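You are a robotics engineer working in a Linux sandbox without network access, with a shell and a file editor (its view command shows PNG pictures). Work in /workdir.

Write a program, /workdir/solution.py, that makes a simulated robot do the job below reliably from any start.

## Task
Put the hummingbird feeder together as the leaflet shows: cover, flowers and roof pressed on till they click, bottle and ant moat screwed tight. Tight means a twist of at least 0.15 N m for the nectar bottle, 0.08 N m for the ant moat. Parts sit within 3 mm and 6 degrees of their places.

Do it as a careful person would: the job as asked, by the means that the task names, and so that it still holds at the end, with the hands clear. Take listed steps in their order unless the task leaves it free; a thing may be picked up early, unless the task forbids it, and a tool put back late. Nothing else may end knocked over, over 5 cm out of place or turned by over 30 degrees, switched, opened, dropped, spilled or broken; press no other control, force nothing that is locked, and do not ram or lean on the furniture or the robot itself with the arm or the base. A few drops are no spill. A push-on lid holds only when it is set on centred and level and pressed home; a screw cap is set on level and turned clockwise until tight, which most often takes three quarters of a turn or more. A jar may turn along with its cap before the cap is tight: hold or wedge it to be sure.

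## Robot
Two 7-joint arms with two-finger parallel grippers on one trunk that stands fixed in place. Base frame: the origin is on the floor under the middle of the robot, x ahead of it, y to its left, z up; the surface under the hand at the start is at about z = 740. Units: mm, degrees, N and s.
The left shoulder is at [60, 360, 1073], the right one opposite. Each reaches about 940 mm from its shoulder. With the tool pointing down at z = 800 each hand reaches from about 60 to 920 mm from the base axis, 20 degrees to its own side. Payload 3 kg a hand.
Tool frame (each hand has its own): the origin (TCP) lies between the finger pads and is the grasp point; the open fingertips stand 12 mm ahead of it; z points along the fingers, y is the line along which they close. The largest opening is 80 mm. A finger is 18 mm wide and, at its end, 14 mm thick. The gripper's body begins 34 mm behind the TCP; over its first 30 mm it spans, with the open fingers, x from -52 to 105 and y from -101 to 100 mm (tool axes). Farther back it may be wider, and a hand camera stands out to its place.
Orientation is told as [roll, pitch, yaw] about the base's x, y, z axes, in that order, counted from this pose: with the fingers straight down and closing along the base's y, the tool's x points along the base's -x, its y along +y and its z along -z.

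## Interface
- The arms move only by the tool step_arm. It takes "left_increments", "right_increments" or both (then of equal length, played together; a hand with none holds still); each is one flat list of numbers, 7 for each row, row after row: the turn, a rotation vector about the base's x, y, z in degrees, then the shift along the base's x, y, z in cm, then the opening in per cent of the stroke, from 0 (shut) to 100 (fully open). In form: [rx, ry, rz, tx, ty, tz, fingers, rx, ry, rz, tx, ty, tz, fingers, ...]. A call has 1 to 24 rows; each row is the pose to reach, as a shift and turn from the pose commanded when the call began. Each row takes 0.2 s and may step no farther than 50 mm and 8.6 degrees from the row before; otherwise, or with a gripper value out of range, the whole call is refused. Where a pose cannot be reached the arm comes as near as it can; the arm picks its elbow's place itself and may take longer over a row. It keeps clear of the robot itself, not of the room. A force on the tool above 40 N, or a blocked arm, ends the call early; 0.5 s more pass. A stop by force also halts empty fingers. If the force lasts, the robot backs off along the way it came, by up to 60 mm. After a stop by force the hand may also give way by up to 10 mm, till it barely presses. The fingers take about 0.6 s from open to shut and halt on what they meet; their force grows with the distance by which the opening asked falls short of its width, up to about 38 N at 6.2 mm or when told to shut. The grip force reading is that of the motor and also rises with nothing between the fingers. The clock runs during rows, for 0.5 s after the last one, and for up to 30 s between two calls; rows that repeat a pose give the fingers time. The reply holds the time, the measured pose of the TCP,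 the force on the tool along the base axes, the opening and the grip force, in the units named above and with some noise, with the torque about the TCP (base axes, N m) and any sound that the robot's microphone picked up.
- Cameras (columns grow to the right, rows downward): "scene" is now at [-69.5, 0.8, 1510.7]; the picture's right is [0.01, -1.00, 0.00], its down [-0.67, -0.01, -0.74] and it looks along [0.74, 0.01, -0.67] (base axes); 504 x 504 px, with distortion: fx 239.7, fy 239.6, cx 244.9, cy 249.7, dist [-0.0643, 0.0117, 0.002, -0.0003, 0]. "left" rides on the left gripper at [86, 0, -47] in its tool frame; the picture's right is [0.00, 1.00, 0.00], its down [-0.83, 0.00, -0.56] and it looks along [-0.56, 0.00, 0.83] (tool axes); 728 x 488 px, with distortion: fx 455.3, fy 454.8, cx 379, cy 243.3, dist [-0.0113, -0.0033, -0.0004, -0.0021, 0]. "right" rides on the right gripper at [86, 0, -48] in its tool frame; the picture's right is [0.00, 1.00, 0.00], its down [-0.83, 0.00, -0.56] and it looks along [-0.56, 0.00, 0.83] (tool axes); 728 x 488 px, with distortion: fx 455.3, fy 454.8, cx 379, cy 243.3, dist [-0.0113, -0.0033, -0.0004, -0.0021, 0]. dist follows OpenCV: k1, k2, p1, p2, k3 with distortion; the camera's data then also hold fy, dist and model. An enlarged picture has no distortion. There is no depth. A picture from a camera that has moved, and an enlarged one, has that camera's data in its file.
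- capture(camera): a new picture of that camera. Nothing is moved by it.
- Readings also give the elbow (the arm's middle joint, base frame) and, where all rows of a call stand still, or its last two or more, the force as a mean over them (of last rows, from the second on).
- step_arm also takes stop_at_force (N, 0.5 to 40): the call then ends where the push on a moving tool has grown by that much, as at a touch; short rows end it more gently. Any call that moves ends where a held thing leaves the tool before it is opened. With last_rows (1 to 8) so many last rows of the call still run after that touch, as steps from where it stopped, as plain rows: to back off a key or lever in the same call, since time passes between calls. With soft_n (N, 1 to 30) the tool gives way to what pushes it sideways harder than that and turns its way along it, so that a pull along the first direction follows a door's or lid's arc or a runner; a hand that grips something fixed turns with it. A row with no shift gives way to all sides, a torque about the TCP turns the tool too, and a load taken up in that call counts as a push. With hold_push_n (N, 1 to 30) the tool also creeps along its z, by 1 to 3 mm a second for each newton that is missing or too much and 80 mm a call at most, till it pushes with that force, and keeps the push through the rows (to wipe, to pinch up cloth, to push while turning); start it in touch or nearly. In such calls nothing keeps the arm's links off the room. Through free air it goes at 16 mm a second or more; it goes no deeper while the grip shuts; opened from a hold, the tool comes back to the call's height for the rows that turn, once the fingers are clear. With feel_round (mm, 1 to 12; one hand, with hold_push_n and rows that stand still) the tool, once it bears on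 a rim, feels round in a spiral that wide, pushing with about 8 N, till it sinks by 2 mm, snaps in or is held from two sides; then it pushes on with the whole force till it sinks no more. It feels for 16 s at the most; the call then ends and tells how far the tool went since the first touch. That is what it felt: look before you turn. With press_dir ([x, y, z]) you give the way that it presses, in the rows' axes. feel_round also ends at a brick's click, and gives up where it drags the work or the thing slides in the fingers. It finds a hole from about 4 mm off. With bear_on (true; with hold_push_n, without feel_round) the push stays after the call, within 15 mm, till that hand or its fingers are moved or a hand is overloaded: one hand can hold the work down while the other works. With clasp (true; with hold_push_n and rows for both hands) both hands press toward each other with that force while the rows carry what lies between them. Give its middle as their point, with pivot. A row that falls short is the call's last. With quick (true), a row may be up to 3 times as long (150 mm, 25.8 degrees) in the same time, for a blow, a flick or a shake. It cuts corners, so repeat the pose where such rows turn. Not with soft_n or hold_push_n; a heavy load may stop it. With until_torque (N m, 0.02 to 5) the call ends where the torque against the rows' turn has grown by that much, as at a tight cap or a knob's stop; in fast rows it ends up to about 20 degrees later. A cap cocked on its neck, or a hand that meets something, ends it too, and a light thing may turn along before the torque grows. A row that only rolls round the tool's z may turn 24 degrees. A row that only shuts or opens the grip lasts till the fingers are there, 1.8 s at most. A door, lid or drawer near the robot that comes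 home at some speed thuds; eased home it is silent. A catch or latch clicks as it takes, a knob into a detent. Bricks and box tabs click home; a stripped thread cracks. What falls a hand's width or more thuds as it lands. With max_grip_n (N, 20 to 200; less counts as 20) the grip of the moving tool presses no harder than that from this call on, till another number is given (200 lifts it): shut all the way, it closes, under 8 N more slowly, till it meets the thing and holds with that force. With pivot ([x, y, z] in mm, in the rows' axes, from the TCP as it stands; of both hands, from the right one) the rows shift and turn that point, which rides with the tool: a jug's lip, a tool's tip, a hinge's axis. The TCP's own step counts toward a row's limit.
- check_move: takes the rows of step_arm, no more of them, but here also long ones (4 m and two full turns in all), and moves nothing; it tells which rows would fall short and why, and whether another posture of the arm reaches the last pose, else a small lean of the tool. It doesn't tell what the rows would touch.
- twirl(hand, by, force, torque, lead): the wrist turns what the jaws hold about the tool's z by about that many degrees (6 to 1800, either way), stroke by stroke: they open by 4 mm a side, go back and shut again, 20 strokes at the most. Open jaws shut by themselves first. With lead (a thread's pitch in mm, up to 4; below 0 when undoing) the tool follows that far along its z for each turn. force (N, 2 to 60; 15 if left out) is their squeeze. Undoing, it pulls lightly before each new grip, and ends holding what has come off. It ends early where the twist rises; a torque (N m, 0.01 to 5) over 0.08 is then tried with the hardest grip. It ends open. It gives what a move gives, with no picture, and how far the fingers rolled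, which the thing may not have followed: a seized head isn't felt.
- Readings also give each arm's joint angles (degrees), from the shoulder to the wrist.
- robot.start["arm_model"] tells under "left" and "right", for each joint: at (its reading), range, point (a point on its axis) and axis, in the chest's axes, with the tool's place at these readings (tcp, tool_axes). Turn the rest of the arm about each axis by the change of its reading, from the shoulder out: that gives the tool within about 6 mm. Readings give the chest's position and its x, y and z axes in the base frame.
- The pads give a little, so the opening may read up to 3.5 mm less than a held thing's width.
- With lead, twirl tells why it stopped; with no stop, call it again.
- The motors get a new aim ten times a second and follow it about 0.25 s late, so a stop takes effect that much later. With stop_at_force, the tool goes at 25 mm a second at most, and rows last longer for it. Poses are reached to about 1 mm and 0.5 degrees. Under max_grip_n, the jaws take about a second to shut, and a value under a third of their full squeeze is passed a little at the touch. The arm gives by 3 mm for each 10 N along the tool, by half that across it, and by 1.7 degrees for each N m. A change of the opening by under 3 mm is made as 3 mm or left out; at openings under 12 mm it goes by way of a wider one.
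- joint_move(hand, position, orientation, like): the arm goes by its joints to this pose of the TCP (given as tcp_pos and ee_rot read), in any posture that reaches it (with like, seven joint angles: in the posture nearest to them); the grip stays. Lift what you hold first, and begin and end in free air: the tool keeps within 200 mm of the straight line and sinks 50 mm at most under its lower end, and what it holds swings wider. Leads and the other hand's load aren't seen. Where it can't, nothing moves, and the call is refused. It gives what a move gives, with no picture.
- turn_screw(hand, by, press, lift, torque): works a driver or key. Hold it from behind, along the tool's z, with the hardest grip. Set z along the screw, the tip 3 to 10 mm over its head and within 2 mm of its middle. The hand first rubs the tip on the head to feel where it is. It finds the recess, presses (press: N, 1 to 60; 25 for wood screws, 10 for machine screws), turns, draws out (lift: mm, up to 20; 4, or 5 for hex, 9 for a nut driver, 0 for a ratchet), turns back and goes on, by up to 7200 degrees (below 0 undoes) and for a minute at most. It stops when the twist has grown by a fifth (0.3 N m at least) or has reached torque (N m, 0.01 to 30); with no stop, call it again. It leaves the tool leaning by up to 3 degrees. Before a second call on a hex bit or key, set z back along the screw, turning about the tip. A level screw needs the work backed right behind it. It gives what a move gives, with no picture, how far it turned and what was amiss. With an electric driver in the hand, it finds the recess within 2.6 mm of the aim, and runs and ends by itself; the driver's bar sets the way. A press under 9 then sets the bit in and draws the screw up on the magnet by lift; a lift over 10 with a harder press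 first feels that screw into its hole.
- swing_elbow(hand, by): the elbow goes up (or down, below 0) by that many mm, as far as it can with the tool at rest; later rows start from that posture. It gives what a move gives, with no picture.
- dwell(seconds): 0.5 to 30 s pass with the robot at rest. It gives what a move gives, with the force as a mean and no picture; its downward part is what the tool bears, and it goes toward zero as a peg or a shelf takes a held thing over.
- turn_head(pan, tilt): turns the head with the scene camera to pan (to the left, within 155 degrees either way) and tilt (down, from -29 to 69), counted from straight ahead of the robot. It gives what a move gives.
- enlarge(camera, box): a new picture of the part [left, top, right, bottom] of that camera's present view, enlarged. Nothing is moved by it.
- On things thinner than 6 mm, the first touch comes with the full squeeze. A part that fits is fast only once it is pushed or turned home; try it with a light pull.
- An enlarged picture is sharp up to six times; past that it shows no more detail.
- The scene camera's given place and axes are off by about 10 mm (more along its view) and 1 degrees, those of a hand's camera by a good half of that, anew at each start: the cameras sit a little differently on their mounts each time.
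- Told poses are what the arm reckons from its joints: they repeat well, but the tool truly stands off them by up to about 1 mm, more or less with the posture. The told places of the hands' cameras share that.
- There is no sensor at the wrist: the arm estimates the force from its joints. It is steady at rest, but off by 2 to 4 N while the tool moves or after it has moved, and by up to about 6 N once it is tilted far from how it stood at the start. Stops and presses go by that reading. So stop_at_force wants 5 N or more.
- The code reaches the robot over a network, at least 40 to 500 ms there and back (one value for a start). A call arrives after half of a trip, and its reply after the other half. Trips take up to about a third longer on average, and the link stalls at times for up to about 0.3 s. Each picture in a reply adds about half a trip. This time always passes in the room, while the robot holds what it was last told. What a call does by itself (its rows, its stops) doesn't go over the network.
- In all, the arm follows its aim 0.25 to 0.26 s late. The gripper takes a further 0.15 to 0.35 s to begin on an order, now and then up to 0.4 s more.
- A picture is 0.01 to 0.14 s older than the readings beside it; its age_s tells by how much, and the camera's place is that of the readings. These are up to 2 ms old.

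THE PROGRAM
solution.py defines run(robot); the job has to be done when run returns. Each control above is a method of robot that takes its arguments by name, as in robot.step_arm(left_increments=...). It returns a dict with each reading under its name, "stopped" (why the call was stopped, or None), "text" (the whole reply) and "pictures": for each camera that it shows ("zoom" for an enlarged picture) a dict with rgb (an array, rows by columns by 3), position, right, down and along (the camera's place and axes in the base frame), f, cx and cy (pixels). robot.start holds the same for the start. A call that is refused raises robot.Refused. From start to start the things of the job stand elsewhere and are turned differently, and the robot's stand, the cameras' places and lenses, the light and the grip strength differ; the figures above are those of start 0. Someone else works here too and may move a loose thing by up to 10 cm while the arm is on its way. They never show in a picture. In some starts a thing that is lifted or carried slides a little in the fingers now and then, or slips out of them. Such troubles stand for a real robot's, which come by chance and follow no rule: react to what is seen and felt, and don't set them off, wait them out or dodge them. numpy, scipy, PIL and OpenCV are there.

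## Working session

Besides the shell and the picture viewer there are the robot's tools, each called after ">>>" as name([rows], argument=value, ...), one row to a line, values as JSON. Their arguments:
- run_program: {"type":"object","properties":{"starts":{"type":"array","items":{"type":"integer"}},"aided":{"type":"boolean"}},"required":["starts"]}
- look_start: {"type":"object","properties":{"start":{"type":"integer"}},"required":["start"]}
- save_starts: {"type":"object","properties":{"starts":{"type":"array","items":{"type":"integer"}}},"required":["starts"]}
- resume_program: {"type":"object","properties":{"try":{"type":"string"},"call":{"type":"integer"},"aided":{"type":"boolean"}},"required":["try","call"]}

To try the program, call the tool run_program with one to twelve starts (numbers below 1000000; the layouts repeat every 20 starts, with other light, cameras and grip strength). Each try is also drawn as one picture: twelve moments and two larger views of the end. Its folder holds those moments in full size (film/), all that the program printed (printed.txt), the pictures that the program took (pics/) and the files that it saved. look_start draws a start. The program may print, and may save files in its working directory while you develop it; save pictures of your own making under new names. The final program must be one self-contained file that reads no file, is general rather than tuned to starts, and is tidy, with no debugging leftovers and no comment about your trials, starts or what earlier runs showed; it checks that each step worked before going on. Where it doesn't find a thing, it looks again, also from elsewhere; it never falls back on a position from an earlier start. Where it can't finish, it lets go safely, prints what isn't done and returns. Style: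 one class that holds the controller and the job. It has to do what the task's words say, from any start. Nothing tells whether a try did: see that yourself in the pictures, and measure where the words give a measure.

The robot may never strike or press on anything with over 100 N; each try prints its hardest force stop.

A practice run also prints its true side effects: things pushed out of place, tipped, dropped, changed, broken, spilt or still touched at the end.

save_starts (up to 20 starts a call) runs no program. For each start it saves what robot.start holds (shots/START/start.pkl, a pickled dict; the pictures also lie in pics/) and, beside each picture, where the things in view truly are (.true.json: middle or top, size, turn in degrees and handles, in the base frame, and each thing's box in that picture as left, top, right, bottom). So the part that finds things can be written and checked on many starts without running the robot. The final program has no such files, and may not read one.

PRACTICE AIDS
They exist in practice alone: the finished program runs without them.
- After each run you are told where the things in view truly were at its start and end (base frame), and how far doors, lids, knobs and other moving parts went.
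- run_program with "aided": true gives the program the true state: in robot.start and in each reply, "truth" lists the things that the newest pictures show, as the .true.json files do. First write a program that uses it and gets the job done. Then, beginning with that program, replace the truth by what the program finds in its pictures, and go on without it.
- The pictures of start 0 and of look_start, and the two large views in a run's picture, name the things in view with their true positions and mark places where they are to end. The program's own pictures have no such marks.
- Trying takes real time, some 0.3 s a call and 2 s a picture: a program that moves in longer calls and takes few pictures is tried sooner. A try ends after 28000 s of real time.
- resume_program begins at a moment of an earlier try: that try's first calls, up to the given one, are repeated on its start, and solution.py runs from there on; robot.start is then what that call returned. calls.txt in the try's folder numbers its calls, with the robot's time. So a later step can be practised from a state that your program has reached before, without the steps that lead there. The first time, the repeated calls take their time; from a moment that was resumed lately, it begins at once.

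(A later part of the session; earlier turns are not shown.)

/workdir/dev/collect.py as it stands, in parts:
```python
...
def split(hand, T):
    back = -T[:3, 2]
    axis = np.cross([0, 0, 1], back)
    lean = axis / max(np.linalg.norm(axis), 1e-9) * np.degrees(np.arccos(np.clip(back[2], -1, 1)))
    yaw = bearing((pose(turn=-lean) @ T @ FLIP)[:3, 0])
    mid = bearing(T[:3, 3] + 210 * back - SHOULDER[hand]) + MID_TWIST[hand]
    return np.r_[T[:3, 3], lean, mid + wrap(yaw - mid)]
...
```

View /workdir/runs/060_start181/film.png

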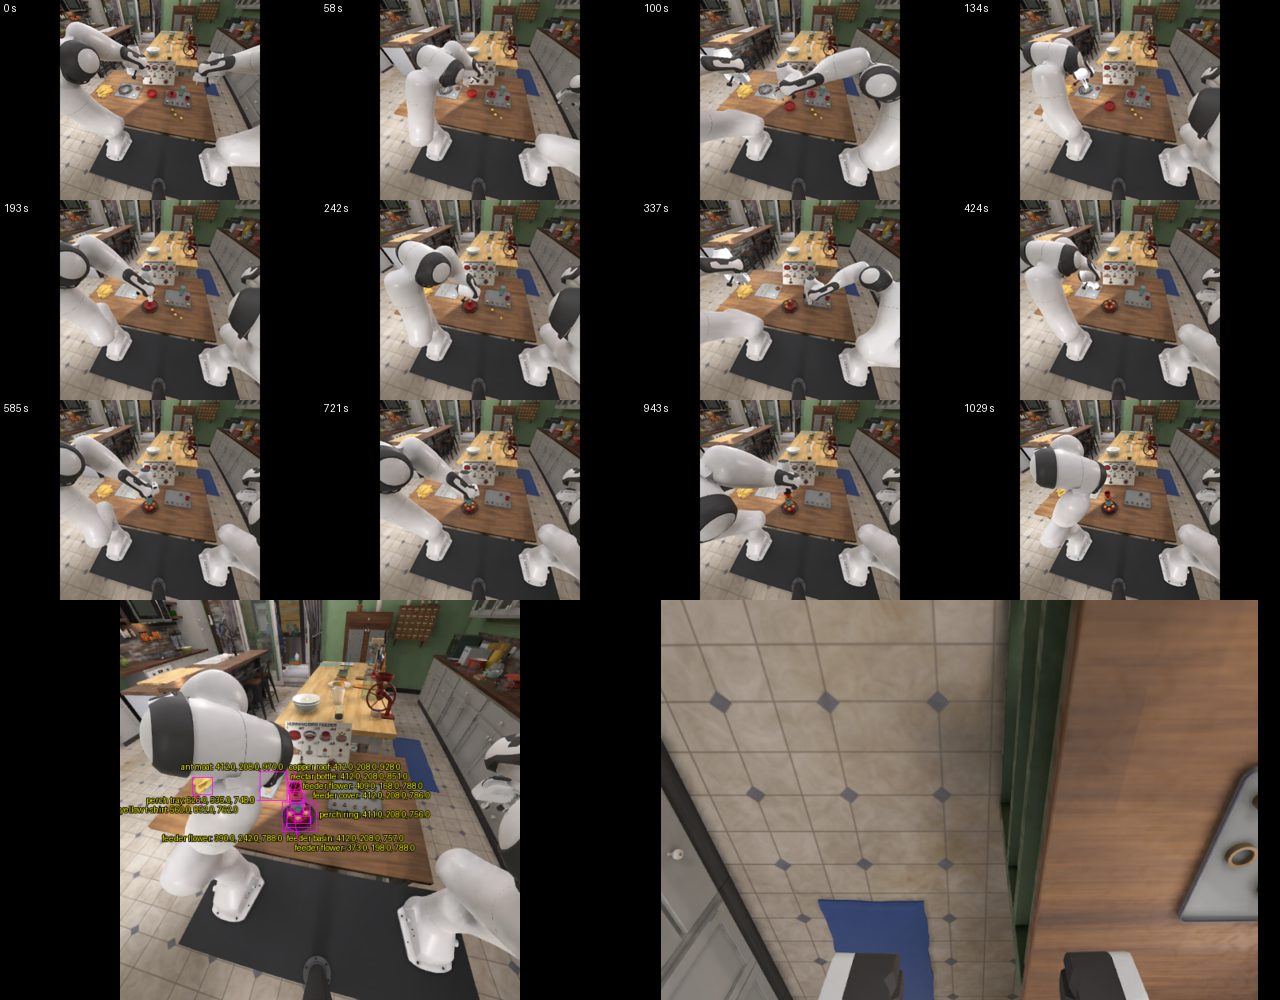

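```bash
cd /workdir && grep -c "stopped on its way" runs/05[138]_start*/printed.txt | grep -v ":0"; diff <(cat final_058.py) final_060.py; ls runs/060_start175/pics | head -8; ls runs/060_start175/pics | wc -l
```

```text
runs/051_start142/printed.txt:1
runs/051_start146/printed.txt:2
runs/051_start148/printed.txt:6
runs/053_start151/printed.txt:3
runs/053_start157/printed.txt:1
runs/058_start162/printed.txt:1
runs/058_start164/printed.txt:2
runs/058_start167/printed.txt:1
runs/058_start169/printed.txt:14
runs/058_start174/printed.txt:1
597c597
<                     count=1, squeeze=0.0, hides=False)
---
>                     count=1, squeeze=0.0, hides=False, pitch=0)
1238,1239c1238,1239
<             turns = [(0, 0, 0)]
<             shifts, slack = np.outer(np.arange(-2, 12), tool[:3, 2]), [0.15, 0.15, 3, 0.1, 0.2, 3]
---
>             turns, farthest = [(0, 0, 0)], 12 + work.shape.height / 8
>             shifts, slack = np.outer(np.arange(-2, farthest), tool[:3, 2]), [0.15, 0.15, 3, 0.1, 0.2, 3]
1388c1388
<             if height <= limit:
---
>             if height <= limit or "snap" in self.sounds or not self.lift_off():
1391d1390
<             self.lift(20)
1394a1394,1408
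>     def lift_off(self):
>         """Raise the held part again, unless the feeder comes along because the thread has caught."""
>         work, part, low = self.work, PARTS[self.work.kind], self.tool()
>         self.lift(16)
>         if not part.pitch:
>             return True
>         base, view = self.fitted(part.base), self.look()
>         stays, hangs = (recognise(base, view, [rise(height) @ base.pose], disc(3, 1), 1.2,
>                                   [3, 3, 0.5, 1, 1, 4], self.around_of(base)).merit for height in (0, 15))
>         if hangs < max(stays, GLIMPSED):
>             return True
>         self.feel(low, 2)
>         work.pose = self.seat(work.kind) @ rise(part.touch)
>         return False
> 
1506c1520,1521
<         self.travel(rise(25) @ tool)
---
>         self.travel(rise(max((self.tool() - tool)[2, 3], 30)) @ tool)
>         self.feel(rise(25) @ tool, 5)  # more may hang from the hand than is known
000_left.json
000_left.png
000_right.json
000_right.png
000_scene.json
000_scene.png
002_zoom.json
002_zoom.png
172
```

```bash
cd /workdir && cat dev/build.sh dev/resume.sh; cat dev/debug.py; sed -n 770,853p solution.py
```

```text
#!/bin/bash
cd /workdir; cat src/[a-e]_*.py > solution.py
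[ "$1" = final ] || cat dev/debug.py >> solution.py
python3 -c "
import ast;ast.parse(open('/workdir/solution.py').read())"; wc -l solution.py
#!/bin/bash
# dev/resume.sh RUN_DIR CALL : builds solution.py that goes on from the step that began at that call
cd /workdir; dev/build.sh
python3 - "$1" "$2" <<'P'
import sys,base64
b=open('runs/%s/v/state_c%s.pkl'%(sys.argv[1],sys.argv[2]),'rb').read()
open('solution.py','a').write('\nimport base64\nRESUME=_pickle.loads(base64.b64decode(%r))\n'%base64.b64encode(b))
P


# ---- development logging
import time as _time, pickle as _pickle, traceback as _tb, functools as _ft, os as _os
np.set_printoptions(suppress=True, linewidth=220, precision=1)
_LOG = open('log.txt', 'w'); _S = SimpleNamespace(job=None, n=0, calls=0, view=None, depth=0, truth=[], t0=_time.process_time())
_os.makedirs('v', exist_ok=True)
_NAME = {'basin': 'feeder basin', 'ring': 'perch ring', 'washer': 'neck washer', 'cover': 'feeder cover', 'crown': 'feeder cover', 'flower': 'feeder flower', 'bottle': 'nectar bottle', 'roof': 'copper roof', 'moat': 'ant moat'}
_H = {'basin': 34, 'ring': 11, 'washer': 5, 'cover': 36, 'crown': 36, 'flower': 24, 'bottle': 128, 'roof': 46, 'moat': 62}
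def _log(*a):
    print('%6.1f c%d' % (_S.job.readings['time'], _S.calls), ' ' * _S.depth, *a, file=_LOG, flush=True)
def _desc(t):
    s = '%s %s T%.1f y%.0f m%.2f' % (t.kind, t.pose[:3, 3], tilt_of(t.pose), bearing(t.pose[:3, 0]), t.merit)
    c = [o for o in _S.truth if o['name'] == _NAME.get(t.kind)]
    if c:
        p = carried(t.pose, UP * _H[t.kind] / 2); o = min(c, key=lambda o: length(p - o['centre']))
        s += ' ERR %s trueT%d y%d' % (p - o['centre'], o['tilt'], o['yaw'])
    return s
def _flush():
    if _S.view is None: return
    v, rgb, n = _S.view; _S.view = None
    im = rgb.copy(); im[v.free == 0] //= 2
    for t in _S.job.things:
        px = project(v, middle(t))[0]
        if not (-300 < px[0] < 1000 and -300 < px[1] < 800): continue
        for x, y in project(v, contour(t, v, _S.job.around_of(t) if t.kind in PARTS else [])[0])[0]:
            if 0 < x < 728 and 0 < y < 488: cv2.circle(im, (int(x * 8), int(y * 8)), 5, (0, 255, 0) if t is not _S.job.work else (0, 255, 255), -1, cv2.LINE_AA, 3)
    cv2.putText(im, str(n), (5, 22), 0, .8, (255, 255, 255), 2)
    cv2.imwrite('v/%03d.jpg' % n, im[..., ::-1], [1, 88])
def _state(j):
    cp = lambda t: dict(kind=t.kind, work=t is j.work, pose=t.pose.copy(), fitted=t.fitted, merit=t.merit)
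    return dict(things=[cp(t) for t in j.things], leads=[cp(t) for t in j.leads], **{k: _pickle.loads(_pickle.dumps(v)) for k, v in vars(j).items() if k not in ('robot', 'readings', 'things', 'work', 'leads', 'carry_out')})
_call = FeederAssembly.call
def _call2(self, control, **kw):
    _flush()
    r = _call(self, control, **kw); _S.calls += 1; h = self.hand
    t = r.get('truth')
    if t: _S.truth = t['things'] if isinstance(t, dict) else t
    if t and self.grip is not None and control == 'step_arm':
        w = self.work; c = [o for o in _S.truth if o['name'] == _NAME[w.kind]]; tool = self.tool()
        if c:
            o = min(c, key=lambda o: length(tool[:3, 3] - o['centre'])); p = carried(inverse(tool), o['centre'])
            if getattr(_S, 'w', None) is not w or length(p - _S.p) > 1.6 or abs(o['tilt'] - _S.tl) > 1.5:
                _log('INHAND', w.kind, 'true', p, 'believed', carried(inverse(self.grip), UP * _H[w.kind] / 2), 'tilt', o['tilt'], 'slant%.0f z%.0f' % (slant_of(tool), tool[2, 3])); _S.w, _S.p, _S.tl = w, p, o['tilt']
    _S.reply = r
    if control == 'joint_move': _log('JOINTS joint_move', r[h + '_joint angles'])
    if control == 'step_arm':
        o = {k: v for k, v in kw.items() if 'incr' not in k}
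        extra = [l[:260] for l in r['text'].split('\n') if not l.startswith(('left_', 'right_', 'time', 'chest', 'head', 'left joints', 'right joints', 'stops so', 'truth'))]
        if o or extra or len(kw[h + '_increments']) == 7 or (self.work and self.work.fitted and self.grip is not None and len(kw[h + '_increments']) > 30):
            _log('ARM', h, o, r[h + '_tcp_pos'], r[h + '_ee_rot'], 'F', r[h + '_wrist_force'], 'M', r[h + '_moment'], 'w', r[h + '_grip_width'], [e.replace('the force on the tool changed by as much as was asked; the commanded pose now lies on the row\'s line, as far along as the tool got', 'touch') for e in extra])
        j = r[h + '_joint angles']
        if abs(j[0]) > 135 or abs(j[2]) > 135 or abs(j[6] + 45) > 152 or abs(j[4]) > 150 or j[5] < -27 or j[5] > 168 or j[3] > 168: _log('JOINTS', j)
    return r
FeederAssembly.call = _call2
_look = FeederAssembly.look
def _look2(self):
    v = _look(self); _S.n += 1; pic = _S.reply['pictures']['zoom']
    _S.view = v, pic['rgb'], _S.n
    _pickle.dump(dict(pic={**pic, 'rgb': cv2.imencode('.png', pic['rgb'])[1]}, tool=self.tool(), width=self.readings[self.hand + '_grip_width'], truth=_S.truth, state=_state(self)), open('v/%03d.pkl' % _S.n, 'wb'))
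    _log('LOOK', _S.n, self.hand, self.tool()[:3, 3], 'tw%.0f sl%.0f' % (twist_of(self.hand, self.tool()), slant_of(self.tool())), 'j7', self.readings[self.hand + '_joint angles'][6], 'cpu%.0f' % (_time.process_time() - _S.t0))
    return v
FeederAssembly.look = _look2
def _wrap(name, after=None, before=None):
    f = getattr(FeederAssembly, name)
    def g(self, *a, **k):
        if before: before(self, *a)
        _S.depth += 1
        try: r = f(self, *a, **k)
        except Exception as e:
            if not getattr(e, 'logged', 0): _log('RAISE', name, repr(e)); e.logged = 1
            if not isinstance(e, RuntimeError): _tb.print_exc(file=_LOG)
            raise
        finally: _S.depth -= 1
        if after: after(self, r, *a)
        return r
    setattr(FeederAssembly, name, g)
def _step(s, step, *a):
    _log('=====', step.__name__, *a); _pickle.dump(_state(s), open('v/state_c%d.pkl' % _S.calls, 'wb'))
_wrap('carry_out', before=_step)
_wrap('observe', lambda s, r, t, *a: _log('observe', r, _desc(t)))
_wrap('discover', lambda s, r, *a: [_log('new', _desc(t)) for t in s.things if id(t) not in _S.old], lambda s, *a: setattr(_S, 'old', [id(t) for t in s.things]))
_wrap('calibrate', lambda s, r, t: _log('mount', s.mounts[s.hand][:3, 3], _desc(t)))
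_wrap('locate_feeder', lambda s, r, k, *a: _log('feeder', r, _desc(s.fitted(k)), 'merit %.2f' % _S.last.merit))
_wrap('locate_held', lambda s, r, *a: _log('held', r, 'm%.2f' % _S.last.merit, _desc(s.work), 'change', (_S.g @ inverse(s.grip))[:3, 3], turn_between(np.eye(4), _S.g @ inverse(s.grip))), lambda s, *a: setattr(_S, 'g', s.grip) or setattr(_S, 'g', s.grip))
_wrap('plan_pick', lambda s, r, *a: _log('plan', r.hand, _desc(r.thing), 'cost%.1f open%.0f slant%.0f pitch%.0f gz%.1f tw%.0f' % (r.cost, r.opening, slant_of(r.tool), slant_of(r.grip), r.grip[2, 3], twist_of(r.hand, r.tool))))
_wrap('measure', lambda s, r, w, *a: _log('measure', r, (_S.last.pose - s.seat(w.kind))[:3, 3], _desc(_S.last)))
_wrap('whitest_in_ring', lambda s, r, *a: _log('whitest', r, 'site', s.site))
_wrap('free_washer', lambda s, r, *a: _log('freed', s.site, [(o['centre'], o['tilt']) for o in _S.truth if o['name'] == 'neck washer']))
_wrap('lift_off', lambda s, r, *a: _log('lift_off', r, 'hangs %.2f' % _S.last.merit, 'stays %.2f' % _S.prev.merit))
_wrap('forget', lambda s, r, t: _log('FORGET', _desc(t)))
_wrap('deliver', lambda s, r, *a: _log('delivered', _desc(s.work), 'over seat', (s.work.pose - s.seat(s.work.kind))[:3, 3]))
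for _n in ('inspect', 'hover', 'fetch', 'put_down', 'recover', 'search', 'click', 'move', 'take_hold'): _wrap(_n)
_wrap('bear', lambda s, r, rest, f: _log('bear', f, 'd', (s.tool() - rest)[:3, 3], 'F', _S.reply[s.hand + '_wrist_force'], 'M', _S.reply[s.hand + '_moment'], _S.reply.get('heard') or ''))
_wrap('search_feeder', lambda s, r, k, t: _log('search_feeder', [_desc(t) for t in s.things if t.kind == k]))
_recognise = recognise
def recognise(*a, **k):
    _S.prev = getattr(_S, 'last', None); _S.last = _recognise(*a, **k); return _S.last
def run(robot):
    if 'RESUME' in globals(): robot.start['pictures'] = {h: dict(rgb=np.zeros((488, 728, 3)), right=(1, 0, 0), down=(0, 1, 0), along=(0, 0, 1), position=(0, 0, 0)) for h in SHOULDER}
    j = _S.job = FeederAssembly(robot)
    try: _go(j)
    finally: _flush()
def _go(j):
    if 'RESUME' not in globals(): j.run()
    else:
        st = RESUME
        for k, v in st.items():
            if k not in ('things', 'leads'): setattr(j, k, v)
        for key in ('things', 'leads'):
            for d in st[key]:
                t = body(d['kind'], d['pose']); t.fitted = d['fitted']; t.merit = d['merit']; getattr(j, key).append(t)
                if t.kind == 'cover': t.shape = COVERS[j.flowers]
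                if d['work']: j.work = t
        skip = [sum(t.fitted and t is not j.work for t in j.things) + j.flowers]
        _co = j.carry_out
        def co(step, *a):
            skip[0] -= 1
            return True if skip[0] >= 0 else _co(step, *a)
        j.carry_out = co
        j.run()
            cost += tightness(clearance(tool, boxes, points, 5))
        if cost < best.cost:
            best = SimpleNamespace(cost=cost, tool=seat @ spin(turn) @ grip)
    return best


def roomiest(spots, points, hands):
    """The spot on the table that is best clear of these points and in reach of these hands."""
    room = [cKDTree(np.vstack([points[points[:, 2] > level, :2], [(0, 9999)]])).query(spots[:, :2])[0]
            - need for level, need in ((0, 95), (TABLE + 75, 140))]
    spans = np.array([length((spots - SHOULDER[hand])[:, :2]) for hand in hands])
    margin = np.min([*room, *(730 - spans), *(spans - 350)], axis=0)
    return spots[np.argmax(np.minimum(margin, 55) - 0.03 * length(spots - (480, 60, TABLE)))]


# ----------------------------------------------------------------------- job

PARKED = {"left": tool_pose((380, 600, 1050)), "right": tool_pose((380, -520, 1050))}
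LOOKOUTS = [
    {"left": tool_pose((450, 400, 1150)), "right": tool_pose((360, -140, 1150))},
    {"left": tool_pose((560, 250, 1130), -90), "right": tool_pose((520, -260, 1130), 90)},
    {"left": tool_pose((540, 520, 1120), -160), "right": tool_pose((560, 0, 1120), 170)},
]
CALIBRATION = [(-130, (0, 0, 130), 0), (-45, (-30, 40, 190), 0), (45, (0, -40, 130), 15),
               (130, (0, 0, 130), 0), (130, (-50, 0, 170), -15)]
SPOTS = np.stack(np.meshgrid(np.arange(430, 700, 10.0), np.arange(-400, 500, 10.0), [TABLE]),
                 -1).reshape(-1, 3)
RING_SLOT = np.vstack([around(radius, 90, height)
                       for radius, height in ((68, 5), (71, 12), (75, 16), (78, 22))])
LEVELS = TABLE + np.array([0, 4, 12, 42])  # the table, the trays, the blocks on them, the cover
SEEN = 0.5  # the least merit at which a picture counts as showing a thing
GLIMPSED = 0.4  # the same for a thing that is just where it is expected
ATTEMPTS = 14
NUDGES = [0 * UP, 0 * UP, *around(2.2, 6)[[0, 3, 1, 4, 2, 5]]]
PRESSES = (8, 12, 15, 18, 21, 24, 27, 30, 32, 32, 32)
LIGHT_PUSH = 6.0
# The feeder looks the same after each fifth of a turn. These strokes leave it in between, so that
# it shows when it has turned along.
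STROKE, LAST_STROKE = 180.0, 48.0


class FeederAssembly:
    """Drives the arms, keeps track of the things on the table and builds the feeder."""

    def __init__(self, robot):
        self.robot = robot
        self.readings = dict(robot.start)
        self.aim = {hand: self.tool(hand) for hand in SHOULDER}
        self.opening = dict.fromkeys(SHOULDER, 80.0)
        self.mounts = {hand: inverse(self.tool(hand)) @ told_pose(robot.start["pictures"][hand])
                       for hand in SHOULDER}
        self.calibrated = []
        self.hand = "right"
        self.sounds = ""
        self.popped = False
        self.bumped = False
        self.things = []
        self.wanted = {kind: known.count for kind, known in THINGS.items()}
        self.misses = []
        self.leads = []
        self.blanks = []
        self.strayed = set()
        self.surveys = 0
        self.slides = 0
        self.work = None
        self.grip = None
        self.site = None
        self.flowers = 0

    # -- moving

    def call(self, control, **arguments):
        reply = getattr(self.robot, control)(**arguments)
        self.readings.update(reply)
        self.sounds += f" {reply.get('heard') or ''}"
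        self.popped |= "pop" in self.sounds
        return reply

    def tool(self, hand=None):
        hand = hand or self.hand
        frame = pose(self.readings[f"{hand}_tcp_pos"])
        frame[:3, :3] = Rotation.from_euler("xyz", self.readings[f"{hand}_ee_rot"], True).as_matrix()
        return frame @ POINT_DOWN
```

```bash
cd /workdir && cat > dev/sheet_run.py <<'E'
import sys,glob,cv2,numpy as np
run,a,b,cols,w=sys.argv[1],int(sys.argv[2]),int(sys.argv[3]),int(sys.argv[4]),int(sys.argv[5])
fs=[f for f in sorted(glob.glob(f'runs/{run}/pics/*_zoom.png')) if a<=int(f.split('/')[-1][:3])<=b]
h=w*2//3; ims=[]
for f in fs:
    im=cv2.resize(cv2.imread(f),(w,h),interpolation=cv2.INTER_AREA); cv2.putText(im,f.split('/')[-1][:3],(3,15),0,.5,(255,255,255),2); ims.append(im)
while len(ims)%cols: ims.append(np.zeros((h,w,3),np.uint8))
cv2.imwrite(sys.argv[6],np.vstack([np.hstack(ims[i:i+cols]) for i in range(0,len(ims),cols)]))
print(len(fs))
E
for s in 169 175 176 177 178 179 181 182; do python dev/sheet_run.py 060_start$s 0 999 10 200 pics/s$s.png; done
```

```text
83
83
82
83
81
91
87
80
```

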